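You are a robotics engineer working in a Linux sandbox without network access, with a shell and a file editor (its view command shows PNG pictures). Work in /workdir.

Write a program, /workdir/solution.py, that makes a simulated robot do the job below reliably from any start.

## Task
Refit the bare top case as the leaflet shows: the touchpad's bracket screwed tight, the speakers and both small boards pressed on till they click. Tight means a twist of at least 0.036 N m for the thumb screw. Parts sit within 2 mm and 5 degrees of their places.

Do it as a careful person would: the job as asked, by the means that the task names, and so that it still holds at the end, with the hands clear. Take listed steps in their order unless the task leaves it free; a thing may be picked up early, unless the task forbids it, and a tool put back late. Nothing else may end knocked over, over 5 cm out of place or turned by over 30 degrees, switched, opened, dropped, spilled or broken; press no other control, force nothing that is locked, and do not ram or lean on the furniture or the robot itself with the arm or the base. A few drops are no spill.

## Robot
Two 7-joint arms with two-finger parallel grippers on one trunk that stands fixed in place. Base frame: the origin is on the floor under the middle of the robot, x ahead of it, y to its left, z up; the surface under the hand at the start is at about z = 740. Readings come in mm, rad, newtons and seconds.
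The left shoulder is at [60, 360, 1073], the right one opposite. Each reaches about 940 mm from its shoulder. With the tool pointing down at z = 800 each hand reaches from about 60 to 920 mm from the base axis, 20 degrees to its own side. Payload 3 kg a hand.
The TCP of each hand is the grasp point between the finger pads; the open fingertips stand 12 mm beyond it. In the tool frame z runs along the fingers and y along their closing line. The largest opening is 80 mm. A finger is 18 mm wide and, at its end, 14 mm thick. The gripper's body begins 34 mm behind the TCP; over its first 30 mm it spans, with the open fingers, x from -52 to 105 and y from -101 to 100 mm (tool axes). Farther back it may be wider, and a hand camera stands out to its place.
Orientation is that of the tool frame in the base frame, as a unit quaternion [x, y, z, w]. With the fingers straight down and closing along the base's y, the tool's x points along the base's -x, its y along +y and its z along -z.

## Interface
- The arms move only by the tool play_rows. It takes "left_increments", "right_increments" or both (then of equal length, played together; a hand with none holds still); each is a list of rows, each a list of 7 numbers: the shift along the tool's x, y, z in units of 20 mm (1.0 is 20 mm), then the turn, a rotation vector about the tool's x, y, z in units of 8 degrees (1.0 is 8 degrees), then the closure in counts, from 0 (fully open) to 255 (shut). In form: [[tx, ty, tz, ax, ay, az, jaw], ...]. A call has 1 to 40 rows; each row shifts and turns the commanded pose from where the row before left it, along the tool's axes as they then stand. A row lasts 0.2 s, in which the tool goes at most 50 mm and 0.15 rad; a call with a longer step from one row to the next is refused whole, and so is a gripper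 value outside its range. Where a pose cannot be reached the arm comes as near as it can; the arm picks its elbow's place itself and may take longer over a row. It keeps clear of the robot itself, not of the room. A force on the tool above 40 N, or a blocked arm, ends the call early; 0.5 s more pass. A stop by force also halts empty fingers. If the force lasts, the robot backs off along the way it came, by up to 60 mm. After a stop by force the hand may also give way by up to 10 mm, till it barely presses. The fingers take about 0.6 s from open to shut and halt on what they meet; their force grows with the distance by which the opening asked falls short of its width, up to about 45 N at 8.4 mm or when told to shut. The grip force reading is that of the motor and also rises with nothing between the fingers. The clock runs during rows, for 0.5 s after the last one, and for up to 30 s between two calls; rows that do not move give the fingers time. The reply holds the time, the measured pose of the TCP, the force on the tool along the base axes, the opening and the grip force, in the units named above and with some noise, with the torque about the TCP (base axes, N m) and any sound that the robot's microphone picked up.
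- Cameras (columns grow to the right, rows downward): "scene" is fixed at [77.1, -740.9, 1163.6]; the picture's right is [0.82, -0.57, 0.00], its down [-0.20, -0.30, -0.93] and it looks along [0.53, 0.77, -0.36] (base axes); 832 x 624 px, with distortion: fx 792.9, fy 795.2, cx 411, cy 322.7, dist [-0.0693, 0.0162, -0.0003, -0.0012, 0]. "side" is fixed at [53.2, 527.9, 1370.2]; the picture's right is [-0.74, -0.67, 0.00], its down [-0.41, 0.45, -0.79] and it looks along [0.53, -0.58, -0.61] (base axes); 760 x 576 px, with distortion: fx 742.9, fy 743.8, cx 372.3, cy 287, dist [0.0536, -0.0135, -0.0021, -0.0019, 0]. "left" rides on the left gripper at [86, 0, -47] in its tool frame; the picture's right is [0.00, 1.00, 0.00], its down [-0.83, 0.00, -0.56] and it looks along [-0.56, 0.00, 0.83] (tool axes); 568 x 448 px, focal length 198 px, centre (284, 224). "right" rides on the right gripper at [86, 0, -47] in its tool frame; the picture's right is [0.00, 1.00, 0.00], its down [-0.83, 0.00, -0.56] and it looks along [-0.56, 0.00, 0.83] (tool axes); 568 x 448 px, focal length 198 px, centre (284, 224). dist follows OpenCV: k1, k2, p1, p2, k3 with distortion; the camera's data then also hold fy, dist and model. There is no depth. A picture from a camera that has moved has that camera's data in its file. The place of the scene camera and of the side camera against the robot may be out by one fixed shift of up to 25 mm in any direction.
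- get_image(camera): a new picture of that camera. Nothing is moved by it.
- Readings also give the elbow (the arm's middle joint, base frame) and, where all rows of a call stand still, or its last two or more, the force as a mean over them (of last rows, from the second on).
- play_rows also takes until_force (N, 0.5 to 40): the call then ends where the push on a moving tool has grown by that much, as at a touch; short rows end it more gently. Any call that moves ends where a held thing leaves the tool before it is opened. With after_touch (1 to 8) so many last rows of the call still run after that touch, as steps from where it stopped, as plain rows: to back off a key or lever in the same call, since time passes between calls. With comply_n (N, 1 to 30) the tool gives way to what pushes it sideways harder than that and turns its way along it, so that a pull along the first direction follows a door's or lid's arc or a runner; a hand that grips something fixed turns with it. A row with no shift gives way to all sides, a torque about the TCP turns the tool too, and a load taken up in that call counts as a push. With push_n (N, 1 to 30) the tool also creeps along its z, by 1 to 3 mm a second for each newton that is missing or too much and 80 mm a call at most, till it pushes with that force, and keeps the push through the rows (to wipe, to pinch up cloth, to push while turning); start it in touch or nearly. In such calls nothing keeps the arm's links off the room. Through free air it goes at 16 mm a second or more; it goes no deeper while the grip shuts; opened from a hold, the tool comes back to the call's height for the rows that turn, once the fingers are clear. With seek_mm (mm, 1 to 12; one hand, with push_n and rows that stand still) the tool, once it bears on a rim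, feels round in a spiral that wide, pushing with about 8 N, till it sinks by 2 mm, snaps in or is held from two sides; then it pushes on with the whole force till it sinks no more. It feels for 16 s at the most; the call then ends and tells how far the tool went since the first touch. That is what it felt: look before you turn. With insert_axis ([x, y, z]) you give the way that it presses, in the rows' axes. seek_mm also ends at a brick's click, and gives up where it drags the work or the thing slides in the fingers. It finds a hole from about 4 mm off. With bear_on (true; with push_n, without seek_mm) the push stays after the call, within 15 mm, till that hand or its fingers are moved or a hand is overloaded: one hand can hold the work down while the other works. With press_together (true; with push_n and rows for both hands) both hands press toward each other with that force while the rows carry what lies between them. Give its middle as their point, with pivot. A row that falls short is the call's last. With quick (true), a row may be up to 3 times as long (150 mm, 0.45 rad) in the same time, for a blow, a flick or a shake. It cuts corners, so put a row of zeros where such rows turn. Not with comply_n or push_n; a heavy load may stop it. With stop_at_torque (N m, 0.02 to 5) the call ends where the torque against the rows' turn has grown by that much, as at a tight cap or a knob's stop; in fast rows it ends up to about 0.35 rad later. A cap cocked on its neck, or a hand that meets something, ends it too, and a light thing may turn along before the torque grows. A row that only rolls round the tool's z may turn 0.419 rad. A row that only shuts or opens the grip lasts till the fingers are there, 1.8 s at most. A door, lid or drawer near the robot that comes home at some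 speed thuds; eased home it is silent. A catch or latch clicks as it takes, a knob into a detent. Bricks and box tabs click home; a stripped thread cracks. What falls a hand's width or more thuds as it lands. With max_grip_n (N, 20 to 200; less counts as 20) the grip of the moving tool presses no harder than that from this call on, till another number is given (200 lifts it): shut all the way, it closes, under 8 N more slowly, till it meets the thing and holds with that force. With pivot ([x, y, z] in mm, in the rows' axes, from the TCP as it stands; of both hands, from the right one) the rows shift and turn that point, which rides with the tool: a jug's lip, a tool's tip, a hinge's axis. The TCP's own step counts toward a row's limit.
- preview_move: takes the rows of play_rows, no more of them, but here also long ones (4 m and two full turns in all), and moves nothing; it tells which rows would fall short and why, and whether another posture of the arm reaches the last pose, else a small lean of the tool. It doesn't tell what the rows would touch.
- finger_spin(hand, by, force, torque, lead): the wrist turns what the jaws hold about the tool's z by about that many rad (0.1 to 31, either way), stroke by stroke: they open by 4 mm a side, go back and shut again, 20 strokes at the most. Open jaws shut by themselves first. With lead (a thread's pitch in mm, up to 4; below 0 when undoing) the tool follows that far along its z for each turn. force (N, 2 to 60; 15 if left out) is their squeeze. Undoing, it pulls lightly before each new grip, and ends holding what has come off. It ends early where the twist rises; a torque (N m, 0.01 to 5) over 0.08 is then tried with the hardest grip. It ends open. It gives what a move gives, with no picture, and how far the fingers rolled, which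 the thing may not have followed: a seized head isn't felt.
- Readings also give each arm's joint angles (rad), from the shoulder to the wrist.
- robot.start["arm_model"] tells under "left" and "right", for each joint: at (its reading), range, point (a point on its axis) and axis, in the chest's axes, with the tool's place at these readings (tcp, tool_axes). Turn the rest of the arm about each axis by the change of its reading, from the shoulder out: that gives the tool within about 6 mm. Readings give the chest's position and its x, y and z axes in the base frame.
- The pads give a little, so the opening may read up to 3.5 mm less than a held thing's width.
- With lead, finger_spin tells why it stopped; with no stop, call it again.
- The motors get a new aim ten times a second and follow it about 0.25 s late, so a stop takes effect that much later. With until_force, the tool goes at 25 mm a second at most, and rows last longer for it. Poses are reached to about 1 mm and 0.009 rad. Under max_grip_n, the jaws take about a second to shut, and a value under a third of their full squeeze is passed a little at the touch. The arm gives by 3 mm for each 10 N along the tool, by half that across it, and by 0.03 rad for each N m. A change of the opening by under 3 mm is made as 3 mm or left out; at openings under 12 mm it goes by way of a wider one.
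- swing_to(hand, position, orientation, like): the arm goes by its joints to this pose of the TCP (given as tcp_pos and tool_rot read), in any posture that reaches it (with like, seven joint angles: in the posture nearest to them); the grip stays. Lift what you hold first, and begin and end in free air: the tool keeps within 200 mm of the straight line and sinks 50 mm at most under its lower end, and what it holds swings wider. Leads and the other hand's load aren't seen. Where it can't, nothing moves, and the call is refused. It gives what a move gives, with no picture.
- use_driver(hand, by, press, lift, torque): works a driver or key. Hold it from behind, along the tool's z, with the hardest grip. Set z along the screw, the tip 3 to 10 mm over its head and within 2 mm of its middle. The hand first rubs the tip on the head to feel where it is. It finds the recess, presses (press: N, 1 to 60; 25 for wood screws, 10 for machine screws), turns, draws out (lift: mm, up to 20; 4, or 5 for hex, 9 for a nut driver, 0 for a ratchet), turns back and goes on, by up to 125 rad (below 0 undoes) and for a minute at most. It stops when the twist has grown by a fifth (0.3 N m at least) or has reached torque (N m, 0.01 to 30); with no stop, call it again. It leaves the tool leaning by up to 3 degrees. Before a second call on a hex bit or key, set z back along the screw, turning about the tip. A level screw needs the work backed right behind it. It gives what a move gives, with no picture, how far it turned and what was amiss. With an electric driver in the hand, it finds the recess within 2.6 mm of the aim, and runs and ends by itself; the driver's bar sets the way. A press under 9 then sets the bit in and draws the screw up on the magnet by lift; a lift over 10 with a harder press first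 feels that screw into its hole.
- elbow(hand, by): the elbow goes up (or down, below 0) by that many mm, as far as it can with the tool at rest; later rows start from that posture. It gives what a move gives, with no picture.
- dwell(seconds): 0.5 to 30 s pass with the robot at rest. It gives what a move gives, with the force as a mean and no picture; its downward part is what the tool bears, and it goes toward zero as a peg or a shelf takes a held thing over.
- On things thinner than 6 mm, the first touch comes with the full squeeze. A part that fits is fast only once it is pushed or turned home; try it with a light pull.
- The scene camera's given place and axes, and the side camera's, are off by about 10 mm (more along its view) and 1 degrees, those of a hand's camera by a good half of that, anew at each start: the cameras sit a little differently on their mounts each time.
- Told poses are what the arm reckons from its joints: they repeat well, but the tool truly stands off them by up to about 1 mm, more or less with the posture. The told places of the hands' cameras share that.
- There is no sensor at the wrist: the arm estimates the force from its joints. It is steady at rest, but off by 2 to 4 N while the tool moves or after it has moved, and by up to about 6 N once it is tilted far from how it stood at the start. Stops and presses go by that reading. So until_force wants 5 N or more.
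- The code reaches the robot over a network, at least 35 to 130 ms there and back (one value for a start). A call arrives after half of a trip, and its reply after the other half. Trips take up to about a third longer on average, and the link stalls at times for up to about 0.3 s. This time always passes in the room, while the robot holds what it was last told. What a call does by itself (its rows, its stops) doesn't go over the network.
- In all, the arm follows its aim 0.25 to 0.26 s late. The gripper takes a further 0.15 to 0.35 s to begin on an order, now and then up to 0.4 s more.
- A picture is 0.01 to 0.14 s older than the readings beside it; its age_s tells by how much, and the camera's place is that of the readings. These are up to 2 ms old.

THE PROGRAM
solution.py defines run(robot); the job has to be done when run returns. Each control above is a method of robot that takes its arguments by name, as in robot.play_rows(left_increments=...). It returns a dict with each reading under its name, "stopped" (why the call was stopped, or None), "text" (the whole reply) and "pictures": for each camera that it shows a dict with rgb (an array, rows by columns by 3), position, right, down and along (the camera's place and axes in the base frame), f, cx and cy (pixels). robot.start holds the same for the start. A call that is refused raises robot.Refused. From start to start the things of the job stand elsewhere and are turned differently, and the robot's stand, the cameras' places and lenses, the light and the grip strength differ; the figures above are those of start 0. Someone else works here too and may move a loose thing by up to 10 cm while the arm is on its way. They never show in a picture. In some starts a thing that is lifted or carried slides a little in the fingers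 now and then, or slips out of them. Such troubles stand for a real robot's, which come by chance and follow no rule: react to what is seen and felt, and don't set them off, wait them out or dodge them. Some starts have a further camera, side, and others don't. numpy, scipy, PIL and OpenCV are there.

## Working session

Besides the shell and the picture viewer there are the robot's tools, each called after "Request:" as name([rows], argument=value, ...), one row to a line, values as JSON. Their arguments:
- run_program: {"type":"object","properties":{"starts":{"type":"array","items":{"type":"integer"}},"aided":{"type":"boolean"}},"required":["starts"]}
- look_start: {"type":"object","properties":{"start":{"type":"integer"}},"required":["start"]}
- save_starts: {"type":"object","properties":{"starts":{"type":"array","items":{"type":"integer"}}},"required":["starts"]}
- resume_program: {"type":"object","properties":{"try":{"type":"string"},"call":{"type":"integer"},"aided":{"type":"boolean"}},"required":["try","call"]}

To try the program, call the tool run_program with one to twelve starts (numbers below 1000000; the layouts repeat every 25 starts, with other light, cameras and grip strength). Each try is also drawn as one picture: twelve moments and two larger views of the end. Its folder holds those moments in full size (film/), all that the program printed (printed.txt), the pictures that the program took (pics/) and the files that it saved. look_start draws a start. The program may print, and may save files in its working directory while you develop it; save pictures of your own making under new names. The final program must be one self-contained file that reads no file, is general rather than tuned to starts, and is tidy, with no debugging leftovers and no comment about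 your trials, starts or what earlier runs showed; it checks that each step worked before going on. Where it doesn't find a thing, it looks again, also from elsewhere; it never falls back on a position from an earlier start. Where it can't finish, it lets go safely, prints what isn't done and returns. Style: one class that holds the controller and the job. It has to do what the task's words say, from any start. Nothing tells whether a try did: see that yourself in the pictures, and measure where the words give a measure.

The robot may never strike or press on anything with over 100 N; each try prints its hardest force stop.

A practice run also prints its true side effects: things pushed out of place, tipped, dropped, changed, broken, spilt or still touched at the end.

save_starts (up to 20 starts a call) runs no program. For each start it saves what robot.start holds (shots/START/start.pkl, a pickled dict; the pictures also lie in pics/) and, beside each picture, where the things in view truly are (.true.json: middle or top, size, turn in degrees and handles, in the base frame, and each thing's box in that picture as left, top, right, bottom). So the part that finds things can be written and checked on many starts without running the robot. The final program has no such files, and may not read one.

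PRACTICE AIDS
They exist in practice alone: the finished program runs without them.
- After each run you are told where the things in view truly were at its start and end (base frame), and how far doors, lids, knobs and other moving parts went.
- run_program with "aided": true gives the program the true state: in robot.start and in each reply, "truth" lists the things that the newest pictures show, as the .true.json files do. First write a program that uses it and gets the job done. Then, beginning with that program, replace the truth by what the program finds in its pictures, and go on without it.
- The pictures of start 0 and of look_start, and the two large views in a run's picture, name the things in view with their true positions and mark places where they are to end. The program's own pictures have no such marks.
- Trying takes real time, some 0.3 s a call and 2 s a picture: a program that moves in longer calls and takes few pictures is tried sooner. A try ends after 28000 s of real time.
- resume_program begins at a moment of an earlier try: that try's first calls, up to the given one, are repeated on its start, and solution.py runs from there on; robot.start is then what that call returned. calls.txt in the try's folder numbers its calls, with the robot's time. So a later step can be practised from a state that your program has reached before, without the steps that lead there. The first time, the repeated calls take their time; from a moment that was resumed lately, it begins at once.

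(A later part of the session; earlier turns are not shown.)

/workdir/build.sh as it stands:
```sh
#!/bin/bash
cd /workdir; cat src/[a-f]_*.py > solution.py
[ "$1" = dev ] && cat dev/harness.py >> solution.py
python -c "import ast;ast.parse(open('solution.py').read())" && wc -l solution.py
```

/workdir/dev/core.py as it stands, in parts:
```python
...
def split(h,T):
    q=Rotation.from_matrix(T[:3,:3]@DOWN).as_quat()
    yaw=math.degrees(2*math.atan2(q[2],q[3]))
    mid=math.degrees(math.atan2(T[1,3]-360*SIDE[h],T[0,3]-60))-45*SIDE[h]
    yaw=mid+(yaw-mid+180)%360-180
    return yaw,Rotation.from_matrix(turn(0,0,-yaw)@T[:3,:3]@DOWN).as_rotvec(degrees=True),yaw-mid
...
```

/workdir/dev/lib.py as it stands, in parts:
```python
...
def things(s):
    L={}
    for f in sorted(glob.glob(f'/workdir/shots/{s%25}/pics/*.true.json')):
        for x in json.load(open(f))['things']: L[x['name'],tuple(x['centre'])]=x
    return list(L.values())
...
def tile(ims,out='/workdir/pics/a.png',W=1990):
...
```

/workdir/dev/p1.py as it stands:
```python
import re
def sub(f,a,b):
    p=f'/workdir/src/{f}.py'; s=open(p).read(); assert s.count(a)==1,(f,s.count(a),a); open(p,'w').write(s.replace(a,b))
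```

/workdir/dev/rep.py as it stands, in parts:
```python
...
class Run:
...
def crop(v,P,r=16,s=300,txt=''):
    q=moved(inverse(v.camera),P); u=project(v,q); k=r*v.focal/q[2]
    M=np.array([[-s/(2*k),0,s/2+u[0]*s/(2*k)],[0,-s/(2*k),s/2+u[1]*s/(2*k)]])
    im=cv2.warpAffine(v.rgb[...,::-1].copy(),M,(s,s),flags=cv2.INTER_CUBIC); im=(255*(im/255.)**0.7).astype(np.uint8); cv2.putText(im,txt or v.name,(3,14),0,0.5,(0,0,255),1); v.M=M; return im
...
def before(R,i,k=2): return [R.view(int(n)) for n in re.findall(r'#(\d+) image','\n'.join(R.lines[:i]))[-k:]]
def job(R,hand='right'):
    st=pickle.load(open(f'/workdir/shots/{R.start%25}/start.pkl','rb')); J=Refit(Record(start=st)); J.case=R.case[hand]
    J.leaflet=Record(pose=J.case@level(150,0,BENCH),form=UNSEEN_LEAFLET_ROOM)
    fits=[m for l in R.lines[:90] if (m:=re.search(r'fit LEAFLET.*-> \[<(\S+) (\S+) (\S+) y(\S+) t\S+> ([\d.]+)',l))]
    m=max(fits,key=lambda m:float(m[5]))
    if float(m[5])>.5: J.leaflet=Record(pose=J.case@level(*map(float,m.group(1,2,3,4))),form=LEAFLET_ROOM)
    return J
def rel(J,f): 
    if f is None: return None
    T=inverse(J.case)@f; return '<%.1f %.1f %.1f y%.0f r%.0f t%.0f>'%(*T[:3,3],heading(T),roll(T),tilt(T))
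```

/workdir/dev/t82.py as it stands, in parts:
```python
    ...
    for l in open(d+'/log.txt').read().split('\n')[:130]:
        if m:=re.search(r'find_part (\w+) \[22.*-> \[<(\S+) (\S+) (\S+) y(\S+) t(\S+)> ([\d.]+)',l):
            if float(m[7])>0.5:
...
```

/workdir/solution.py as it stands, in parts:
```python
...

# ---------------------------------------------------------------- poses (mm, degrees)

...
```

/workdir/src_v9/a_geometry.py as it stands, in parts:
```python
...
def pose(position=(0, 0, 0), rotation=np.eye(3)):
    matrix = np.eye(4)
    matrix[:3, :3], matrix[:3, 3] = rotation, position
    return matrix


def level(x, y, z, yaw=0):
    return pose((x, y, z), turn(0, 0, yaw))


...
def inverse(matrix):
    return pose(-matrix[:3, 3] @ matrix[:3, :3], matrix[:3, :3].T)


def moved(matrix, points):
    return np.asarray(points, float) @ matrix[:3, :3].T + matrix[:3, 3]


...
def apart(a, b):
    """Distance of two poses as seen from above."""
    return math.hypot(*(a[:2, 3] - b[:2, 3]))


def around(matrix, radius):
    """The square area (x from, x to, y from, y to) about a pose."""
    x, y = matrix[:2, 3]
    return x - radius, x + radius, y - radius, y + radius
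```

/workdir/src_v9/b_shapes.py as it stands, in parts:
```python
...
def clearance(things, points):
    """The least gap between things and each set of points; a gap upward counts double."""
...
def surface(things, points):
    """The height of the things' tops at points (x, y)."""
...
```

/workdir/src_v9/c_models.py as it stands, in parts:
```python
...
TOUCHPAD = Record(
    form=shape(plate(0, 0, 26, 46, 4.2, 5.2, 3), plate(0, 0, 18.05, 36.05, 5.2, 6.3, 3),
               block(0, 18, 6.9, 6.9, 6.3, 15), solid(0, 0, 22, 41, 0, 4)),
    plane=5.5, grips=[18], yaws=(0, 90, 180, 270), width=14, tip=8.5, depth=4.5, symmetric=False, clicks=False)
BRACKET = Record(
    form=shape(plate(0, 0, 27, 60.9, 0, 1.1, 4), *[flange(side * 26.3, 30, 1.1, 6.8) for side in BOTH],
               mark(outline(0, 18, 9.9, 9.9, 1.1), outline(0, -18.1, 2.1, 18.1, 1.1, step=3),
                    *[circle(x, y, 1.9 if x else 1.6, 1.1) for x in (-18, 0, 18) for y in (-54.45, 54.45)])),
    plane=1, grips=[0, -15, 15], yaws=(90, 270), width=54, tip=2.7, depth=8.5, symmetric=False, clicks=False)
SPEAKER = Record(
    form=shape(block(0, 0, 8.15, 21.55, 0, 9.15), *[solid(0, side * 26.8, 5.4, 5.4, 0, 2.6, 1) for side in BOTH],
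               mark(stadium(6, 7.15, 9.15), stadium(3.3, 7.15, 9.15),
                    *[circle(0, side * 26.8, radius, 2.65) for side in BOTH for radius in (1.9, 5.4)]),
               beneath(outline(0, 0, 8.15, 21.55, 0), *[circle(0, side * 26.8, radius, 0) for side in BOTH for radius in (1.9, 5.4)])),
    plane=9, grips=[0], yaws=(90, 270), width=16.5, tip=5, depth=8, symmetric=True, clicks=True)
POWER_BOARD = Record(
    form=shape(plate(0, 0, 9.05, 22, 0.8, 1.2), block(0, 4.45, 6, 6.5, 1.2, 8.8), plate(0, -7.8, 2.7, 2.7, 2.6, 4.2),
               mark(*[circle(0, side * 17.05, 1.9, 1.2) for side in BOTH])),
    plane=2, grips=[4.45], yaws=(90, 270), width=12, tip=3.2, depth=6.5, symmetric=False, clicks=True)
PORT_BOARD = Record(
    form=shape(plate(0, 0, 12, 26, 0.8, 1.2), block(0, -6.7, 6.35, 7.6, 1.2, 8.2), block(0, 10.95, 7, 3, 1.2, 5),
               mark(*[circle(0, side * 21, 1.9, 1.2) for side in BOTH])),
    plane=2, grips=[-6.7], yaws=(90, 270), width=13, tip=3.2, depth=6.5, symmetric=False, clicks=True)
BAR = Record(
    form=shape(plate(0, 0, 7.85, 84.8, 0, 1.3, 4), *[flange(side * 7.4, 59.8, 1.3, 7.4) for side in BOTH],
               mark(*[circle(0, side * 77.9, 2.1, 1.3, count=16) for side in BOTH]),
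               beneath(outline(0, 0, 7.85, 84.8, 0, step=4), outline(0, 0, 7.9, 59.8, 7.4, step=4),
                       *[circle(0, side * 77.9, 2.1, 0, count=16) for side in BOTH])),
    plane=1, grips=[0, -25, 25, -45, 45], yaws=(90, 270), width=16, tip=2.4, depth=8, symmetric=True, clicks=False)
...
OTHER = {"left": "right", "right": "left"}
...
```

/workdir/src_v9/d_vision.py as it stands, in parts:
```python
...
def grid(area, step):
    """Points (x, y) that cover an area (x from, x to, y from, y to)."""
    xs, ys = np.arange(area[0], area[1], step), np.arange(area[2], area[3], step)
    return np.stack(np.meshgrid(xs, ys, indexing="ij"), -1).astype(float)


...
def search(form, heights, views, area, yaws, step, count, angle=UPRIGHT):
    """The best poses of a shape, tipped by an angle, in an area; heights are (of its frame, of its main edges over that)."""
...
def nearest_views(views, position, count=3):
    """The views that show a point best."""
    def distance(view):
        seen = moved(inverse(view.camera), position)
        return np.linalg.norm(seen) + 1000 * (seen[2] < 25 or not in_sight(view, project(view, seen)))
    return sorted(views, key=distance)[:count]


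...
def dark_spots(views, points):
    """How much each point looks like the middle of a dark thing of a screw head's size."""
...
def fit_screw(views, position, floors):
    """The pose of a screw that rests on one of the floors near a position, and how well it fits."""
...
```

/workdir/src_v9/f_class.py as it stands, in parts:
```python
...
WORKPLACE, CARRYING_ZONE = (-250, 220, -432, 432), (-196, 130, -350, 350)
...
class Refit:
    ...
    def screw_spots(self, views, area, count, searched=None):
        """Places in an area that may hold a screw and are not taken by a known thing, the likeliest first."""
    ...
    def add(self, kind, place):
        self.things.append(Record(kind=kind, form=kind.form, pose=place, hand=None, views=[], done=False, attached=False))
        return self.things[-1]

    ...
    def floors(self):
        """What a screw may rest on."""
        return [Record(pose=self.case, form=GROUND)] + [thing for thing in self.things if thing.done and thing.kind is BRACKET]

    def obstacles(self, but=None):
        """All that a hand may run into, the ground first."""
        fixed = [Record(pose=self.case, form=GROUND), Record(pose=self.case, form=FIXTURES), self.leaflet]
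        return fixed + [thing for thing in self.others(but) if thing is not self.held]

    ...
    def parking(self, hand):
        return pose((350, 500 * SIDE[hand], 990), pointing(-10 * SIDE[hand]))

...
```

```bash
cd /workdir; n=$(grep -n "right arm has not arrived" runs/029_start324/log.txt | head -1 | cut -d: -f1); sed -n "$((n-22)),$((n+14))p" runs/029_start324/log.txt | grep -v -E "image|fit" | cut -c1-330
```

```text
2760.1      screw_spots [. . .] [4] 3 screw<-206.5 64.6 -6.4 y-0.0 t0.1> -> [[494.96 -25.08 757.53] [472.46  42.42 753.03] [323.96 103.92 745.03]] 
2760.1    examine !! RuntimeError('it is not where it was seen')
2760.1    examine screw<201.4 -211.6 -6.8 y-0.0 t0.1>
2760.1     #1302 r 13 <163.5 -222.9 31.4 y20.9 t0.5> w 79.8 F [-0.1, 0.0, 1.7] J -2.3,-1.2,2.1,1.6,1.1,1.1,-0.8  
2766.2     #1304 r 10 <132.0 -153.5 33.6 y-39.3 t0.5> w 79.8 F [-0.1, -0.5, -0.2] J -2.1,-1.2,2.1,1.7,1.2,1.1,0.3  
2768.8     #1306 r 31 <167.0 -182.1 93.7 y141.0 t0.5> w 79.8 F [-0.7, -0.6, 1.1] J -2.4,-0.9,2.3,1.6,0.8,1.0,-2.7  
2775.8     recognise screw<201.4 -211.6 -6.8 y-0.0 t0.1>
2775.8      screw_spots [. . .] [4] 3 screw<201.4 -211.6 -6.8 y-0.0 t0.1> -> [[ 710.96 -380.58  745.03] [ 710.96 -367.08  745.03] [ 710.96 -323.58  745.03]] (3s)
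2775.8    examine !! RuntimeError('it is not where it was seen')
2775.8    examine screw<-206.5 78.1 -6.4 y-0.0 t0.1>
2775.8     #1308 r 13 <-245.7 101.5 36.0 y140.8 t0.2> w 79.8 F [-0.3, 0.1, -0.6] J -1.3,-0.5,2.4,2.4,0.9,0.5,-2.1  
2783.5    examine !! RuntimeError('the right arm has not arrived')
2783.5  fasten !! RuntimeError('it is not in sight')
2783.5  #1309 r 19 <-222.8 -420.5 238.1 y10.1 t0.1> w 79.8 F [0.3, 0.3, -0.5] J -1.1,-0.8,0.7,2.8,0.6,1.0,-1.1  
2787.9  #1310 r swing_to <-223.7 -420.3 238.0 y10.0 t0.3> w 79.8 F [-0.4, 0.4, 0.2] J -0.4,-0.6,-0.0,2.9,-0.0,0.9,-0.6 position=[350.0, -500.0, 990.0] orientation=[-0.08715574274765815, 0.9961946980917454, 0.0, 0.0] like=[-0.213, -0.143, 0.009, 2.482, -0.002, 0.805, -0.209] 
2789.8  fasten <-68.2 -54.5 10.5 y0.0 t0.0>
2789.8   survey 
2789.8    #1311 l 10 <-40.8 290.0 149.9 y0.2 t15.1> w 80.0 F [0.9, 3.0, -1.1] J 1.0,0.3,-0.7,2.2,0.3,1.0,0.0  
2792.5    #1313 l 11 <24.7 249.9 125.3 y-69.9 t0.5> w 80.0 F [0.3, 3.2, -2.1] J 0.8,0.4,-0.5,2.1,0.3,0.7,-1.1  
2795.3    #1315 l 11 <-60.5 19.5 130.5 y0.0 t14.9> w 80.0 F [2.5, 2.8, -0.3] J 1.1,0.6,-0.5,1.7,0.5,1.1,0.4  
2798.3    #1317 l 4 <-50.4 0.1 76.3 y0.1 t0.4> w 80.0 F [3.3, 2.5, -0.8] J 1.3,0.7,-0.5,1.8,0.5,0.7,0.4  
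2799.8    #1319 l 18 <-49.8 -0.4 76.5 y-119.6 t0.2> w 80.0 F [1.1, 2.5, -0.9] J 0.9,0.6,-0.1,1.9,0.1,0.7,-1.4  
```

```bash
cd /workdir; grep -n "has not arrived" runs/029_start324/log.txt | cut -c1-90 | head -20; n=$(grep -n "survey !! RuntimeError('the right arm" runs/029_start324/log.txt | head -1 | cut -d: -f1); sed -n "$((n-14)),$((n+14))p" runs/029_start324/log.txt | grep -v -E "image|fit" | cut -c1-330; grep -c "examine screw" runs/029_start324/log.txt; grep "examine screw" runs/029_start324/log.txt | grep -E "<-(8|9)[0-9]\.. -(4|5)" 
```

```text
1891:2018.3    examine !! RuntimeError('the left arm has not arrived')
2566:2783.5    examine !! RuntimeError('the right arm has not arrived')
2832:3041.7   survey !! RuntimeError('the right arm has not arrived')
2833:3041.7  fasten !! RuntimeError('the right arm has not arrived')
2837:3042.8   survey !! RuntimeError('the right arm has not arrived')
2838:3042.8  fasten !! RuntimeError('the right arm has not arrived')
2842:3043.6   survey !! RuntimeError('the right arm has not arrived')
2843:3043.6  fasten !! RuntimeError('the right arm has not arrived')
2847:3044.4   survey !! RuntimeError('the right arm has not arrived')
2848:3044.4  fasten !! RuntimeError('the right arm has not arrived')
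2852:3045.2   survey !! RuntimeError('the right arm has not arrived')
2853:3045.2  fasten !! RuntimeError('the right arm has not arrived')
3035.4     #1438 r 10 <-251.2 -311.1 34.2 y-0.2 t0.3> w 79.8 F [1.4, -0.2, 0.1] J -0.3,0.1,-0.1,3.0,-0.9,-0.0,0.5  
3038.1     recognise screw<-207.1 -310.1 -6.9 y-0.1 t0.1>
3038.1      screw_spots [. . .] [4] 3 screw<-207.1 -310.1 -6.9 y-0.1 t0.1> -> [[ 367.22 -515.7   745.07] [ 454.22 -401.7   753.07] [ 485.72 -292.2   753.07]] 
3038.1    examine !! RuntimeError('it is not where it was seen')
3038.1  fasten !! RuntimeError('it is not in sight')
3038.1  fasten <-68.2 -54.5 10.5 y0.0 t0.0>
3038.1   survey 
3038.1    #1440 r 7 <-250.9 -312.8 37.4 y0.3 t0.3> w 79.8 F [-0.9, -0.1, -0.8] J -0.5,0.1,0.1,3.0,-0.9,0.0,0.5  
3041.7   survey !! RuntimeError('the right arm has not arrived')
3041.7  fasten !! RuntimeError('the right arm has not arrived')
3041.7  fasten <-68.2 -54.5 10.5 y0.0 t0.0>
3041.7   survey 
3041.7    #1441 r 7 <-250.5 -313.8 40.0 y0.3 t0.3> w 79.8 F [0.0, 0.2, -1.0] J -0.7,0.1,0.3,3.0,-0.9,0.0,0.5  
3042.8   survey !! RuntimeError('the right arm has not arrived')
3042.8  fasten !! RuntimeError('the right arm has not arrived')
3042.8  fasten <-68.2 -54.5 10.5 y0.0 t0.0>
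3042.8   survey 
3042.8    #1442 r 7 <-250.6 -313.8 39.9 y0.3 t0.3> w 79.8 F [0.0, 0.0, -1.0] J -0.7,0.1,0.3,3.0,-0.9,0.0,0.5  
3043.6   survey !! RuntimeError('the right arm has not arrived')
3043.6  fasten !! RuntimeError('the right arm has not arrived')
3043.6  fasten <-68.2 -54.5 10.5 y0.0 t0.0>
3043.6   survey 
3043.6    #1443 r 7 <-250.5 -313.9 39.9 y0.3 t0.3> w 79.8 F [0.0, 0.1, -1.0] J -0.7,0.1,0.3,3.0,-0.9,0.0,0.5  
104
1984.8    examine screw<-80.8 -431.8 -8.0 y-0.0 t0.0>
```

```bash
cd /workdir/dev; cat > t83.py <<'EOF'
from rep import *
R=Run('029_start324'); J=job(R); c=J.case
j=[k for k,l in enumerate(R.lines) if 'screw_spots [22' in l][0]
vs=before(R,j,22); P=moved(c,(-90,-50,7.7))
nv=nearest_views(vs,P,8)
tile([crop(v,P,25,300) for v in nv],4) if False else None
ims=[crop(v,P,25,300) for v in nv]
cv2.imwrite('/workdir/pics/a.png',np.vstack([np.hstack(ims[:4]),np.hstack(ims[4:])]))
pts=grid(around(pose(P),7),1.5); pts=np.dstack([pts,surface(J.floors(),pts)+6]); d=dark_spots(vs,pts); print(d.round(2)); i,k=np.unravel_index(d.argmax(),d.shape); print(moved(inverse(c),pts[i,k]))
print(clearance(J.obstacles()[1:],pts[None,i,k]-(0,0,5)))
print(rel(J,fit_screw(nearest_views(vs,P),P,J.floors())[0]),fit_screw(nearest_views(vs,P),P,J.floors())[1])
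EOF
python t83.py
```

```text
[[-0.12 -0.11 -0.11 -0.1  -0.07 -0.05 -0.02  0.   -0.1  -0.14]
 [-0.09 -0.09 -0.06 -0.04 -0.    0.05  0.09  0.03 -0.04 -0.07]
 [-0.06 -0.03  0.02  0.05  0.14  0.16  0.15  0.1  -0.   -0.  ]
 [-0.09  0.02  0.23  0.45  0.55  0.6   0.47  0.27  0.12  0.01]
 [ 0.01  0.15  0.39  0.58  0.68  0.69  0.58  0.38  0.14  0.  ]
 [-0.04  0.16  0.45  0.64  0.72  0.73  0.63  0.43  0.16 -0.04]
 [-0.02  0.12  0.44  0.66  0.76  0.75  0.63  0.35  0.09 -0.09]
 [-0.08  0.13  0.35  0.54  0.59  0.59  0.45  0.22  0.01 -0.11]
 [-0.14  0.01  0.16  0.31  0.3   0.32  0.13 -0.02 -0.13 -0.16]
 [-0.13 -0.05  0.03  0.13  0.08  0.07 -0.04 -0.11 -0.15 -0.19]]
[-88.   -51.     5.85]
0.004256939528204384
<-89.7 -49.9 7.8 y-0 r-0 t0> 0.8585781611337618
```

```bash
cd /workdir/dev; cat > p77.py <<'EOF'
from p1 import sub
sub('f_class','''points[None, i, j] - (0, 0, 5)) > 1.2]''','''points[None, i, j] - (0, 0, 1.4)) > 1.2]''')
sub('f_class','''        if stretch > 713 or twist > 157 or apart(tool, self.parking(OTHER[hand])) < 330:''','''        if not 245 < stretch < 713 or twist > 157 or apart(tool, self.parking(OTHER[hand])) < 330:''')
EOF
python p77.py; cd ..; for s in 315 317; do n=$(grep -n "persist support bar" runs/029_start$s/log.txt | cut -d: -f1); echo == $s; tail -n +$n runs/029_start$s/log.txt | grep -E "fit bar|fit_part|find_part|height_over|!!|push_n|uf=|until|sits ->|max_grip" | sed -e 's/ J [-0-9.,]*//' | cut -c1-140 | head -34; done
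```

```text
== 315
1062.2     fit_part bar <-105.3 -274.6 3.4 y1.9 t0.1> [. .] [10] -> [<-104.8 -275.0 3.7 y1.8 t0.1> 0.66] 
1062.2     find_part bar [. .] [4] 752.59 f -> [<-104.7 -274.9 3.7 y1.8 t0.1> 0.66] (8s)
1062.2   sits -> False 
1073.1     fit bar <-104.7 -274.9 3.7 y1.8 t0.1> [. . .] [6] [4] [10] -> [<-104.9 -275.0 3.8 y1.9 t0.2> 0.65] 
1073.1     fit bar <-104.9 -275.0 3.8 y1.9 t0.2> [.] [6] [1.50 1.50] [10] -> [<-104.9 -274.9 3.8 y1.9 t0.2> 0.69] 
1074.4     #529 l 5 <-104.6 -274.7 18.7 y-88.2 t0.3> w 23.8 F [-1.2, -0.1, 2.4] until_force=6 
1075.9    #530 l 3 <-104.6 -274.7 18.7 y-88.2 t0.3> w 15.0 F [-1.4, 0.4, 1.8] max_grip_n=200 
1077.5    #531 l 4 <-104.7 -274.5 30.5 y-88.2 t0.3> w 15.0 F [-2.0, 1.3, -2.4] until_force=15 
1083.0      fit bar <44.8 0.4 27.5 y0.6 t0.3> -> [<44.7 0.4 28.5 y0.7 t0.2> 0.54] 
1083.0      fit bar <44.8 0.4 27.5 y0.6 t0.3> -> [<44.8 0.5 29.7 y0.8 t0.4> 0.56] 
1084.2      fit bar <46.0 0.1 11.1 y0.2 t0.2> -> [<46.0 0.1 11.5 y0.2 t0.3> 0.55] 
1084.2      fit bar <46.0 0.1 11.1 y0.2 t0.2> -> [<46.0 0.1 12.4 y0.2 t0.3> 0.56] 
1085.1    #538 l 7 <46.5 0.3 16.3 y-90.0 t0.4> w 15.0 F [-1.6, 2.0, 3.6] until_force=6 stopped in row 7 (left hand): FORCE
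1087.0    height_over <46.0 0.0 1.0 y0.0 t0.0> -> 1.91 
1087.0     #539 l 8 <46.5 0.1 16.2 y-90.0 t0.4> w 15.0 F [-2.8, 2.4, 10.7] push_n=10 
1089.2    height_over <46.0 0.0 1.0 y0.0 t0.0> -> 1.81 
1089.2     #540 l 8 <44.5 1.3 16.2 y-90.3 t0.7> w 15.0 F [2.1, 0.1, 3.8] push_n=10 seek_mm=2.5 stopped in row 8 (left hand): it sank and bea
1093.3    height_over <46.0 0.0 1.0 y0.0 t0.0> -> 1.81 
1093.3   lower_onto !! RuntimeError('it does not go down onto its seat')
1093.3  install !! RuntimeError('it does not go down onto its seat')
1093.3   #541 l 4 <44.8 1.1 28.3 y-90.3 t0.7> w 15.0 F [-0.3, 0.9, 0.8] until_force=15 
1099.7    #545 l 9 <-174.8 -119.7 10.6 y-90.2 t0.3> w 15.0 F [-1.3, 1.7, 2.8] until_force=6 stopped in row 6 (left hand): FORCE
1111.0     fit_part bar <-174.8 -119.8 -2.8 y-0.0 t0.1> [. .] [10] -> [<-175.2 -119.7 -5.2 y0.0 t0.1> 0.60] 
1111.0     find_part bar [. .] [4] 752.31 f -> [<-175.2 -119.7 -5.2 y0.0 t0.1> 0.59] (7s)
1111.0   sits -> False 
1121.0     fit bar <-175.2 -119.7 -5.2 y0.0 t0.1> [. . .] [6] [4] [10] -> [<-175.2 -119.8 -5.2 y0.0 t0.2> 0.71] 
1121.0     fit bar <-175.2 -119.8 -5.2 y0.0 t0.2> [.] [6] [1.50 1.50] [10] -> [<-175.2 -119.8 -5.1 y0.0 t0.3> 0.67] 
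1123.8     #559 l 5 <-175.3 -119.3 9.9 y-90.0 t0.1> w 23.8 F [0.5, 2.4, 3.4] until_force=6 
1125.3    #560 l 3 <-175.4 -119.3 9.8 y-90.0 t0.1> w 15.0 F [0.5, 1.3, 3.0] max_grip_n=200 
1126.9    #561 l 4 <-175.7 -119.1 22.9 y-90.0 t0.1> w 15.0 F [-1.1, 1.9, -1.7] until_force=15 
1132.0      fit bar <45.8 -0.1 25.9 y-0.0 t0.2> -> [<45.8 -0.2 25.8 y-0.0 t0.2> 0.60] 
1132.0      fit bar <45.8 -0.1 25.9 y-0.0 t0.2> -> [<45.8 -0.1 28.4 y0.0 t0.6> 0.54] 
1133.2      fit bar <46.1 -0.3 12.4 y-0.0 t0.2> -> [<46.0 -0.4 12.4 y-0.1 t0.2> 0.62] 
1133.2      fit bar <46.1 -0.3 12.4 y-0.0 t0.2> -> [<46.1 -0.3 15.9 y0.0 t1.2> 0.61] 
== 317
1061.6     fit_part bar <-106.4 -274.1 2.0 y1.9 t0.0> [. .] [10] -> [<-105.9 -274.6 3.7 y1.9 t0.1> 0.75] 
1061.6   sits -> False 
1064.0     fit bar <-105.9 -274.6 3.7 y1.9 t0.1> [. . .] [6] [4] [10] -> [<-105.9 -274.5 3.7 y2.0 t0.1> 0.69] 
1064.0     fit bar <-105.9 -274.5 3.7 y2.0 t0.1> [.] [6] [1.50 1.50] [10] -> [<-105.8 -274.4 3.7 y2.1 t0.1> 0.62] 
1066.0     #534 l 5 <-105.9 -274.4 18.5 y-88.1 t0.3> w 24.0 F [-2.4, -1.7, 1.2] until_force=6 
1067.5    #535 l 3 <-105.9 -274.4 18.4 y-87.6 t0.3> w 15.0 F [-1.9, -1.1, 0.7] max_grip_n=200 
1069.1    #536 l 4 <-106.2 -274.2 29.7 y-87.6 t0.3> w 15.0 F [-1.3, -0.4, -1.1] until_force=15 
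1074.5      fit bar <45.6 0.6 26.0 y0.3 t0.2> -> [<45.6 0.7 26.2 y0.0 t0.2> 0.55] 
1074.5      fit bar <45.6 0.6 26.0 y0.3 t0.2> -> [<45.7 1.0 27.9 y0.0 t0.2> 0.54] 
1075.8      fit bar <45.5 0.6 12.4 y0.1 t0.2> -> [<45.4 0.6 12.6 y-0.0 t0.3> 0.66] 
1075.8      fit bar <45.5 0.6 12.4 y0.1 t0.2> -> [<45.5 0.8 15.1 y0.0 t0.7> 0.64] 
1078.1    #545 l 7 <45.9 0.3 15.4 y-89.4 t0.0> w 15.0 F [-1.1, -0.1, 2.4] until_force=6 stopped in row 7 (left hand): FORCE
1080.3    height_over <46.0 0.0 1.0 y0.0 t0.0> -> 0.08 
1080.3    height_over <46.0 0.0 1.0 y0.0 t0.0> -> 0.08 
1080.3    height_over <46.0 0.0 1.0 y0.0 t0.0> -> 0.08 
1091.2     fit_part bar <45.9 0.4 1.1 y0.2 t0.2> [. .] [10] -> [<45.3 0.3 1.8 y0.4 t0.1> 0.65] 
1091.2     find_part bar [. .] [4] 752.71 f -> [<45.2 -1.7 2.1 y0.3 t0.1> 0.66] (10s)
1091.2   sits -> False 
1091.2  install !! RuntimeError('it does not sit in its place')
1113.1     fit_part bar <45.1 -1.6 2.1 y0.4 t0.1> [. .] [10] -> [<45.2 -0.8 1.4 y0.4 t0.1> 0.74] 
1113.1   sits -> True 
1113.1   sits -> True 
```

```bash
cd /workdir/dev; cat t15.py; (time (seq 0 24 | OMP_NUM_THREADS=1 xargs -P2 -n13 python t15.py)) 2>&1 | cut -c1-200 | tail -32
```

```text
from t11 import *
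Refit.part_for=lambda s,k,seat:max(s.loose(k),key=lambda p:p.pose[1,3]*seat[1,3]); Refit.screw_for=lambda s,h:min(s.loose(THUMB_SCREW),key=lambda p:apart(p.pose,s.case@h))
def mk(s):
    st=pickle.load(open(f'/workdir/shots/{s}/start.pkl','rb')); r=Refit(Record(start=st)); r.case=casec(s); TT=things(s)
    for t in TT:
        if t['name'] in N:
            k=N[t['name']]; r.add(k,level(*t['centre'][:2],t['foot_top_z'][0] if not t['tilt'] else t['centre'][2]-7.5,t['yaw']+90))
        if t['name']=='thumb screw':
            a={45:46}.get(t['tilt'],t['tilt']); g=surface(r.floors(),np.array(t['centre'][:2],float))
            r.add(THUMB_SCREW,level(*t['centre'][:2],g+SCREW_HEIGHT[a],t['yaw'])@tipped(a))
    r.leaflet=Record(pose=r.case@level(185,0,BENCH),form=LEAFLET_ROOM)
    return r
def d(r,p,T):
    if not p: return 'NONE'
    G=T.pose@p.grip.spin@p.grip.tool
    return f"{p.hand[0]}{p.cost:.0f}/L{tilt(G[:3,:3]@DOWN):.0f}"
def go(r,part,seat):
    o=''
    for _ in range(3):
        p=r.plan(part,part_grips(part.kind),[(r.case@seat,0)])
        if p: part.pose=r.case@seat; part.done=True; return o+d(r,p,part)
        p=r.plan(part,part_grips(part.kind),r.free_places(part,0)); o+='>'+d(r,p,part)+'>'
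        if not p: return o
        part.pose=p.target
    return o+'FAIL'
def aside(r,sc):
    a=posture(sc.pose)
    if a in(90,180) and (p:=r.plan(sc,shank_grips(a))): o='H'+d(r,p,sc); sc.pose=r.free_places(sc,0)[0][0]; return o
    if a==46 and (p:=r.plan(sc,head_grips(a,True),r.free_places(sc,0))): o='U'+d(r,p,sc); sc.pose=p.target; return o
    p=r.plan(sc,head_grips(a),r.free_places(sc,a)); o='A'+d(r,p,sc)
    sc.pose=p.target if p else r.free_places(sc,a)[0][0]
    return o
if __name__=='__main__':
  for s in map(int,sys.argv[1:]):
    r=mk(s); o=[]; t0=time.time()
    for sc in r.loose(THUMB_SCREW):
        x,y=(inverse(r.case)@sc.pose)[:2,3]
        if -105<x<5 and abs(y)<89: o.append(aside(r,sc))
    for n,k,seat in STEPS_BEFORE_SCREWS: o.append(n[:2]+':'+go(r,r.part_for(k,level(*seat)),level(*seat)))
    for h in HOLES:
        hole=level(*h,SCREW_STARTED); sc=r.screw_for(hole); t='S:'
        for _ in range(4):
            p=posture(sc.pose)==0 and r.plan(sc,driving_grips(),[(r.case@hole,0)])
            if p: t+=d(r,p,sc); break
            t+=aside(r,sc)+'>'
        else: t+='FAIL'
        sc.pose=r.case@hole; sc.done=True; o.append(t)
    for n,k,seat in STEPS_AFTER_SCREWS: o.append(n[:3]+':'+go(r,r.part_for(k,level(*seat)),level(*seat)))
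    print(s,' '.join(o),round(time.time()-t0),flush=True)
13 to:l1/L0 br:l3/L0 S:l3/L0 S:l4/L0 S:r3/L0 S:r4/L0 lef:l3/L0 rig:l3/L0 pow:r1/L0 por:r2/L0 sup:r1/L0 0
14 Ar1/L0 to:l1/L0 br:l3/L0 S:l3/L0 S:l4/L0 S:Ar8/L8>l3/L0 S:r4/L0 lef:l3/L0 rig:l3/L0 pow:l2/L0 por:r2/L0 sup:l1/L0 3
15 Al8/L0 to:l1/L0 br:l3/L0 S:Hl3/L0>l3/L0 S:l4/L0 S:r3/L0 S:r4/L0 lef:l3/L0 rig:l3/L0 pow:l5/L0 por:r2/L0 sup:l1/L0 1
16 to:l7/L10 br:l3/L0 S:l3/L0 S:l4/L0 S:Ar21/L38>l3/L0 S:Ar16/L30>l4/L0 lef:l3/L0 rig:l3/L0 pow:>r1/L0>l2/L0 por:r2/L0 sup:l11/L15 1
17 to:l1/L0 br:l3/L0 S:l3/L0 S:l4/L0 S:Ar6/L0>l3/L0 S:r4/L0 lef:l3/L0 rig:l3/L0 pow:l1/L0 por:r2/L0 sup:l1/L0 2
0 Ar3/L0 Ar4/L0 Al2/L0 to:l2/L0 br:r2/L0 S:l3/L0 S:l4/L0 S:r3/L0 S:r4/L0 lef:l3/L0 rig:l3/L0 pow:r1/L0 por:r2/L0 sup:r1/L0 7
1 ANONE Ar4/L0 to:r2/L0 br:l3/L0 S:Hl3/L0>l3/L0 S:l4/L0 S:r3/L0 S:r4/L0 lef:l3/L0 rig:l3/L0 pow:r2/L0 por:r2/L0 sup:r1/L0 2
2 to:l7/L15 br:l3/L0 S:l3/L0 S:l4/L0 S:r3/L0 S:r4/L0 lef:l3/L0 rig:l3/L0 pow:r6/L8 por:r2/L0 sup:r7/L8 0
3 to:l2/L0 br:l3/L0 S:l3/L0 S:r4/L0 S:r3/L0 S:r4/L0 lef:l3/L0 rig:l3/L0 pow:r1/L0 por:r2/L0 sup:r1/L0 0
4 to:l1/L0 br:l3/L0 S:l3/L0 S:r4/L0 S:r3/L0 S:ANONE>Hl3/L0>r4/L0 lef:l3/L0 rig:r5/L0 pow:r9/L15 por:r2/L0 sup:r13/L20 0
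18 to:l2/L0 br:l3/L0 S:l3/L0 S:Al14/L15>Hl3/L0>l4/L0 S:Ar7/L0>Ur11/L0>r3/L0 S:r4/L0 lef:l3/L0 rig:l3/L0 pow:r1/L0 por:r2/L0 sup:r1/L0 4
19 to:l5/L10 br:l3/L0 S:l3/L0 S:l4/L0 S:Ar11/L20>l3/L0 S:r5/L0 lef:l3/L0 rig:l3/L0 pow:l17/L30 por:r3/L0 sup:l7/L8 1
20 to:l1/L0 br:l3/L0 S:l3/L0 S:Ar7/L0>l4/L0 S:r3/L0 S:l4/L0 lef:l3/L0 rig:l3/L0 pow:l9/L20 por:r2/L0 sup:l4/L0 1
21 to:r1/L0 br:l3/L0 S:Ar5/L0>l3/L0 S:Hr1/L0>l4/L0 S:r3/L0 S:r4/L0 lef:l3/L0 rig:l3/L0 pow:r1/L0 por:r2/L0 sup:r1/L0 1
5 Ar1/L0 Al2/L0 to:l1/L0 br:l3/L0 S:l3/L0 S:l4/L0 S:r3/L0 S:r4/L0 lef:l3/L0 rig:l3/L0 pow:r2/L0 por:r2/L0 sup:r1/L0 3
22 to:l9/L20 br:l3/L0 S:l3/L0 S:l4/L0 S:Hr1/L0>r3/L0 S:r4/L0 lef:l3/L0 rig:l3/L0 pow:r6/L8 por:r2/L0 sup:r7/L8 1
6 to:l2/L0 br:l3/L0 S:l3/L0 S:l4/L0 S:r3/L0 S:r4/L0 lef:l3/L0 rig:l3/L0 pow:l4/L0 por:r2/L0 sup:l1/L0 0
7 to:l1/L0 br:l3/L0 S:l3/L0 S:l4/L0 S:l3/L0 S:r4/L0 lef:l3/L0 rig:l3/L0 pow:l1/L0 por:r2/L0 sup:l1/L0 0
8 to:l2/L0 br:l3/L0 S:l3/L0 S:Hl1/L0>l4/L0 S:r3/L0 S:Ar5/L0>Hr3/L0>r4/L0 lef:l3/L0 rig:l3/L0 pow:r1/L0 por:r2/L0 sup:r1/L0 1
23 Ar3/L0 to:l2/L0 br:l3/L0 S:l3/L0 S:l4/L0 S:r3/L0 S:r4/L0 lef:l3/L0 rig:l3/L0 pow:r1/L0 por:r2/L0 sup:r1/L0 1
9 Al2/L0 to:l1/L0 br:l3/L0 S:l3/L0 S:Ar7/L0>l4/L0 S:r3/L0 S:r4/L0 lef:l3/L0 rig:l3/L0 pow:l4/L0 por:r2/L0 sup:l1/L0 2
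24 Ar3/L0 Al3/L0 to:r2/L0 br:r2/L0 S:r3/L0 S:r4/L0 S:r3/L0 S:r4/L0 lef:l3/L0 rig:l3/L0 pow:r2/L0 por:r2/L0 sup:r1/L0 4
10 to:l2/L0 br:l3/L0 S:Ar5/L0>Hr3/L0>l3/L0 S:l4/L0 S:Ar10/L8>Hr3/L0>l3/L0 S:Hr8/L0>l4/L0 lef:l3/L0 rig:l3/L0 pow:l4/L0 por:r2/L0 sup:l1/L0 2
11 to:r4/L8 br:l2/L0 S:Hr1/L0>r3/L0 S:r4/L0 S:r4/L0 S:Ar5/L0>r4/L0 lef:r3/L0 rig:r3/L0 pow:r2/L0 por:r2/L0 sup:r1/L0 1
12 to:l2/L0 br:l3/L0 S:l3/L0 S:l4/L0 S:r3/L0 S:r4/L0 lef:l3/L0 rig:l3/L0 pow:r2/L0 por:r2/L0 sup:r1/L0 0

real	0m21.507s
user	0m35.339s
sys	0m0.508s
```

```bash
cd /workdir/dev; cat > p78.py <<'EOF'
from p1 import sub
sub('f_class','''        travel = 3.5 if kind.clicks else 1.8
''','''        travel = 3.5 if kind.clicks else kind.depth / 3 + 0.3
''')
EOF
python p78.py; cat > t84.py <<'EOF'
from rep import *
K=dict(touchpad=TOUCHPAD,bracket=BRACKET,speaker=SPEAKER,power=POWER_BOARD,port=PORT_BOARD,bar=BAR)
for run in sys.argv[1:]:
    R=Run(run); J=job(R); c=J.case
    j=[k for k,l in enumerate(R.lines) if 'screw_spots [22' in l][0]; vs=before(R,j,22)
    for l in R.lines[:j]:
        if (m:=re.search(r'find_part (\w+) \[22.*-> \[<(\S+) (\S+) (\S+) y(\S+) t(\S+)> ([\d.]+)',l)) and float(m[7])>0.5: J.add(K[m[1]],c@level(*map(float,m.group(2,3,4,5))))
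    sp=np.array(J.screw_spots(vs,np.repeat(c[:2,3],2)+WORKPLACE,10)); o=[]
    known=J.obstacles()[1:]
    for t in things(R.start):
        if t['name']=='thumb screw':
            d=np.linalg.norm(sp[:,:2]-t['centre'][:2],axis=1); i=d.argmin()
            o.append('%d(d%.0f c%.1f)'%(i,d[i],clearance(known,sp[None,i]-(0,0,1.4))) if d[i]<8 else 'MISS%s'%np.round(np.array(t['centre'][:2])-c[:2,3]))
    print(run,*o,flush=True)
EOF
(ls ../runs | grep -E "^02[89]_"; echo 020_start220; echo 021_start249) | OMP_NUM_THREADS=1 xargs -P2 -n13 python t84.py
```

```text
029_start303 3(d0 c29.4) 1(d2 c33.0) 2(d1 c40.0) 0(d0 c25.6)
028_start300 1(d1 c25.1) 0(d0 c22.9) 3(d2 c38.1) 2(d2 c16.8)
028_start302 2(d1 c40.0) 3(d0 c40.0) 0(d2 c21.1) 1(d2 c40.0)
029_start306 3(d2 c16.4) 1(d1 c40.0) 2(d1 c40.0) 0(d0 c25.5)
028_start304 1(d1 c26.1) 0(d2 c40.0) 3(d2 c40.0) 2(d1 c26.2)
029_start309 3(d1 c13.5) 1(d2 c20.2) 0(d2 c28.0) 2(d1 c40.0)
028_start305 0(d1 c13.1) 1(d1 c40.0) 2(d0 c40.0) 3(d2 c37.9)
029_start311 2(d2 c12.8) 0(d1 c29.7) 3(d4 c27.0) 1(d2 c40.0)
029_start312 1(d2 c6.1) 2(d3 c17.6) 3(d1 c40.0) 0(d2 c33.5)
028_start307 2(d1 c40.0) 3(d1 c40.0) 0(d2 c16.3) 1(d1 c20.1)
028_start308 3(d1 c25.8) 0(d3 c22.5) 1(d2 c40.0) 2(d3 c40.0)
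029_start314 2(d1 c18.5) 1(d1 c32.9) 3(d0 c25.6) 0(d3 c40.0)
028_start310 3(d2 c40.0) 2(d3 c40.0) 1(d7 c40.0) 0(d2 c37.1)
029_start315 2(d0 c21.2) 3(d4 c12.0) 0(d1 c15.1) 1(d3 c40.0)
029_start317 2(d2 c40.0) 0(d2 c40.0) 3(d2 c19.3) 1(d2 c35.8)
028_start313 3(d1 c40.0) 0(d1 c40.0) 2(d1 c40.0) 1(d1 c40.0)
028_start316 0(d2 c24.5) 1(d1 c40.0) 2(d2 c9.5) 3(d1 c37.5)
029_start318 2(d0 c39.0) 0(d2 c40.0) 3(d4 c40.0) 1(d3 c9.1)
028_start319 2(d1 c40.0) 1(d3 c22.7) 0(d4 c40.0) 3(d2 c13.7)
029_start322 3(d3 c40.0) 2(d1 c40.0) 0(d1 c40.0) 1(d1 c24.0)
029_start324 3(d2 c18.7) 2(d0 c19.4) 1(d1 c1.5) 0(d1 c40.0)
028_start321 2(d3 c40.0) 1(d3 c40.0) 3(d1 c7.6) 0(d2 c20.1)
020_start220 0(d3 c40.0) 2(d1 c40.0) 1(d2 c23.1) 3(d2 c7.7)
028_start323 0(d2 c19.1) 1(d2 c40.0) 3(d1 c40.0) 2(d2 c8.4)
021_start249 3(d2 c18.5) 0(d1 c19.5) 2(d2 c1.4) 1(d2 c40.0)
029_start301 3(d2 c15.2) 1(d0 c19.9) 2(d1 c15.0) 0(d3 c40.0)
```

```bash
cd /workdir/dev; cat > p79.py <<'EOF'
from p1 import sub
sub('f_class','''points[None, i, j] - (0, 0, 1.4)) > 1.2]''','''points[None, i, j]) > 1.2]''')
EOF
python p79.py; cd ..; ./build.sh; python -m pyflakes solution.py 2>&1 | head; python - <<'EOF'
import ast,re,collections
s=open('/workdir/solution.py').read(); t=ast.parse(s)
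names=[n.name for n in ast.walk(t) if isinstance(n,(ast.FunctionDef,ast.ClassDef))]
for n in t.body:
    if isinstance(n,ast.Assign): names+=[x.id for tg in n.targets for x in ast.walk(tg) if isinstance(x,ast.Name)]
    if isinstance(n,(ast.Import,ast.ImportFrom)): names+=[a.asname or a.name for a in n.names]
print('once:',[n for n in set(names) if len(re.findall(r'\b'+n+r'\b',s))<2])
L=s.split('\n'); print(collections.Counter(len(l)//10*10 for l in L if len(l)>=110))
for i,l in enumerate(L):
    if l.startswith('# ------'): print(i+1,[len(x) for x in L[i-4:i]],l[-50:])
print(repr(s[-60:])); print([l.strip() for l in L if '#' in l and not l.strip().startswith('# ---')])
print(re.findall(r'.*(?:open\(|print\().*',s))
EOF
```

```text
1642 solution.py
python3.13: No module named pyflakes
once: ['__init__']
Counter({110: 79, 120: 33, 130: 10})
15 [40, 44, 0, 0] ------------------------------ poses (mm, degrees)
96 [57, 0, 0, 0] ------------------------------------------- shapes
240 [118, 62, 0, 0] ------------ the case, the job board and the parts
319 [121, 58, 0, 0] ---------------------------------------- the hands
364 [108, 30, 0, 0] ------------------------------------------- vision
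710 [19, 72, 0, 0] -------------------------------------------- grips
812 [55, 133, 0, 0] ----------------------- the controller and the job
'ot"]).as_matrix())\n\n\ndef run(robot):\n    Refit(robot).run()\n'
['# A shape is a list of solids and of points on its edges. A solid is (x, y, half length, half', '# width, bottom, top, round); an edge point is (place, direction, side it is seen from).', "# The case's frame lies in the middle of its floor, x toward the keyboard. A part's frame lies in the", "# middle of its bottom, y along it; a screw's in the middle of its head, z away from the shank.", '# Of each part: the height of its main edges; where along it, from which sides, how wide and how far', '# above its bottom the fingers take it; and how far it sinks onto its place from the first possible touch.', "# A view holds a picture, its lens, the camera's pose and the pixels that the hand leaves free.", "# A grip is the tool's pose in a thing's frame, once that frame is spun about its z: as symmetry allows,", '# or as the closing jaws will turn the thing.', "# Places of the left hand (x, y, z, yaw, lean) for looking at the case from far to near, and round the job board's rim."]
['        print("Not done: " + ", ".join(name for name, _ in steps) if steps else "The top case is refitted.")', '                print(f"{name}: {mishap}")']
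```

```bash
cd /workdir; awk 'length>123 {print FILENAME":"FNR": "length": "$0}' src/*.py
```

```text
src/c_models.py:57: 135:                beneath(outline(0, 0, 8.15, 21.55, 0), *[circle(0, side * 26.8, radius, 0) for side in BOTH for radius in (1.9, 5.4)])),
src/c_models.py:110: 129:     for half, profile in ((10, [(-0.7, 13), (15, 13), (-0.7, -10), (19, -10)]), (12, [(16, -2), (4, -8), (20, -36), (43, -33)])):
src/d_vision.py:9: 124:                   centre=np.array([picture["cx"], picture["cy"]]) - 0.5, light=np.percentile(np.max(picture["rgb"], 2), 70),
src/d_vision.py:153: 125:     """The best poses of a shape, tipped by an angle, in an area; heights are (of its frame, of its main edges over that)."""
src/d_vision.py:171: 127:             np.add.at(template, (turned.real.round().astype(int), turned.imag.round().astype(int)), doubled[group] * spin ** 2)
src/d_vision.py:246: 128:     measure = partial(fit, kind.form, views=views, spread=(3, 3, 3, 4, 4, 4), reaches=(6, 4, 3, 2, 1.5, 1.5), blockers=blockers)
src/d_vision.py:254: 124:     flat = fit(kind.form, level(*aslant[:3, 3], heading(aslant)), views, (2, 2, 2, 0.1, 0.1, 2), (3, 2, 1.5, 1.5), blockers)
src/d_vision.py:269: 125:         ranked, yaws = [], np.arange(0, 180 if kind.symmetric and not angle else 360, 230 / kind.form.edges[:, 1].max()) - 90
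src/d_vision.py:291: 129:                                 for angle in np.arange(count) * 2 * np.pi / count], -2) for radius, count in ((2.5, 5), (9, 10)))
src/d_vision.py:322: 126:                 slide = project(view, moved(to_camera, guess[:3, 3] + shifts)) - project(view, moved(to_camera, guess[:3, 3]))
src/e_grips.py:40: 130:     grips = part_grips(Record(grips=kind.grips, yaws=kind.yaws, width=thickness, tip=11), (0, -12, 12), (0, -1.3, 1.3, -2.4, 2.4))
src/e_grips.py:41: 127:     return [grip(frame @ each.tool, each.width, each.opening, frame @ each.spin @ inverse(frame), each.cost) for each in grips]
src/e_grips.py:50: 129:                  for each, width, tip in ((SPEAKER, 43.1, 4.2), (POWER_BOARD, 13, 5.3), (PORT_BOARD, 15.2, 5.9)) if each is kind]
src/e_grips.py:87: 131:     for (yaw, lean), aside, height in product([(90, 0), (270, 0), *product((0, 180), LEANS)], range(-10, 11, 5), (-3, -1, 1, 2.5)):
src/e_grips.py:100: 133:     return [level(*middle, heading(place) + yaw) @ level(x, 0, 0) for yaw in (0, 180) for x in (-kind.width / 2, kind.width / 2 - 1)]
src/f_class.py:9: 125: LOOKOUTS = [(-40, 290, 150, 0, 15), (25, 250, 125, -70, 0), (-60, 20, 130, 0, 15), (-50, 0, 75, 0, 0), (-50, 0, 75, -120, 0)]
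src/f_class.py:71: 126:         """Put a part on its seat, and press it on if it is one that clicks. Of two alike, take the one on the seat's side."""
src/f_class.py:247: 125:                 before, after = (max(0, self.wrist(hand, pose(at, pointing(0)))[0] - 690) for at in (middle, middle + shift))
src/f_class.py:252: 128:                 total = costs + distance / 30 + 20 * uneven.mean() + after / 4 + tools[:, 2, 3] / 3 + np.abs(tools[:, 1, 3]) / 5
src/f_class.py:288: 130:                     for guess in search(CASE, (BENCH_HEIGHT - BENCH, 0.5), [view], (350, 950, -400, 400), range(0, 360, 4), 4, 3)]
src/f_class.py:306: 132:                 place = pose((x + ahead, side * (y - inward * (y > 100)), max(z - lower, 65)), pointing(side * (yaw + swing), lean))
src/f_class.py:404: 126:                 fits = [fit_screw(thing.views, spot, self.floors()) for spot in self.screw_spots(thing.views, area, 3, thing)]
src/f_class.py:467: 132:         found, support = best_of(fit(SCREW_HEAD, raised(self.case @ hole, lift), views, (0.5, 0.5, 1, 0.1, 0.1, 0.1), (2, 1.5, 1.5))
src/f_class.py:476: 133:             guesses = search(CASE, (self.case[2, 3], 0.5), views, around(self.case, 50), heading(self.case) + np.arange(-4, 5), 2, 2)
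src/f_class.py:496: 135:         measure = partial(fit, thing.form, views=[view], spread=np.r_[axes @ (0.3, 0.1, 0.8), 0.2, 0.2, 0.2], reaches=(3, 2, 1.5, 1.5))
src/f_class.py:501: 124:             slid = measure(guess, spread=np.r_[axes @ (3, 0.1, 3), axes @ (0.2, 5, 0.2)], reaches=(8, 6, 4, 3, 2, 1.5, 1.5))
src/f_class.py:517: 127:         return [Record(pose=self.case, form=GROUND)] + [thing for thing in self.things if thing.done and thing.kind is BRACKET]
src/f_class.py:526: 125:         least = surface(self.floors(), thing.pose[:2, 3]) + (SCREW_HEIGHT[posture(thing.pose)] if thing.form is SCREW else 0)
src/f_class.py:553: 124:         shifts = np.array([share * inward + (0, 0, up) for share, up in product(np.arange(0, 0.4, 0.02), (0, 30, 60, 100))])
src/f_class.py:579: 125:                     target, cost = (None, 0) if targets is None else self.best_target(hand, grips[index], targets, obstacles)
src/f_class.py:774: 134:         self.play(hand, [(self.aim[hand], self.opening[hand])] * 8, push_n=force, insert_axis=list(-self.aim[hand][2, :3]), **options)
```

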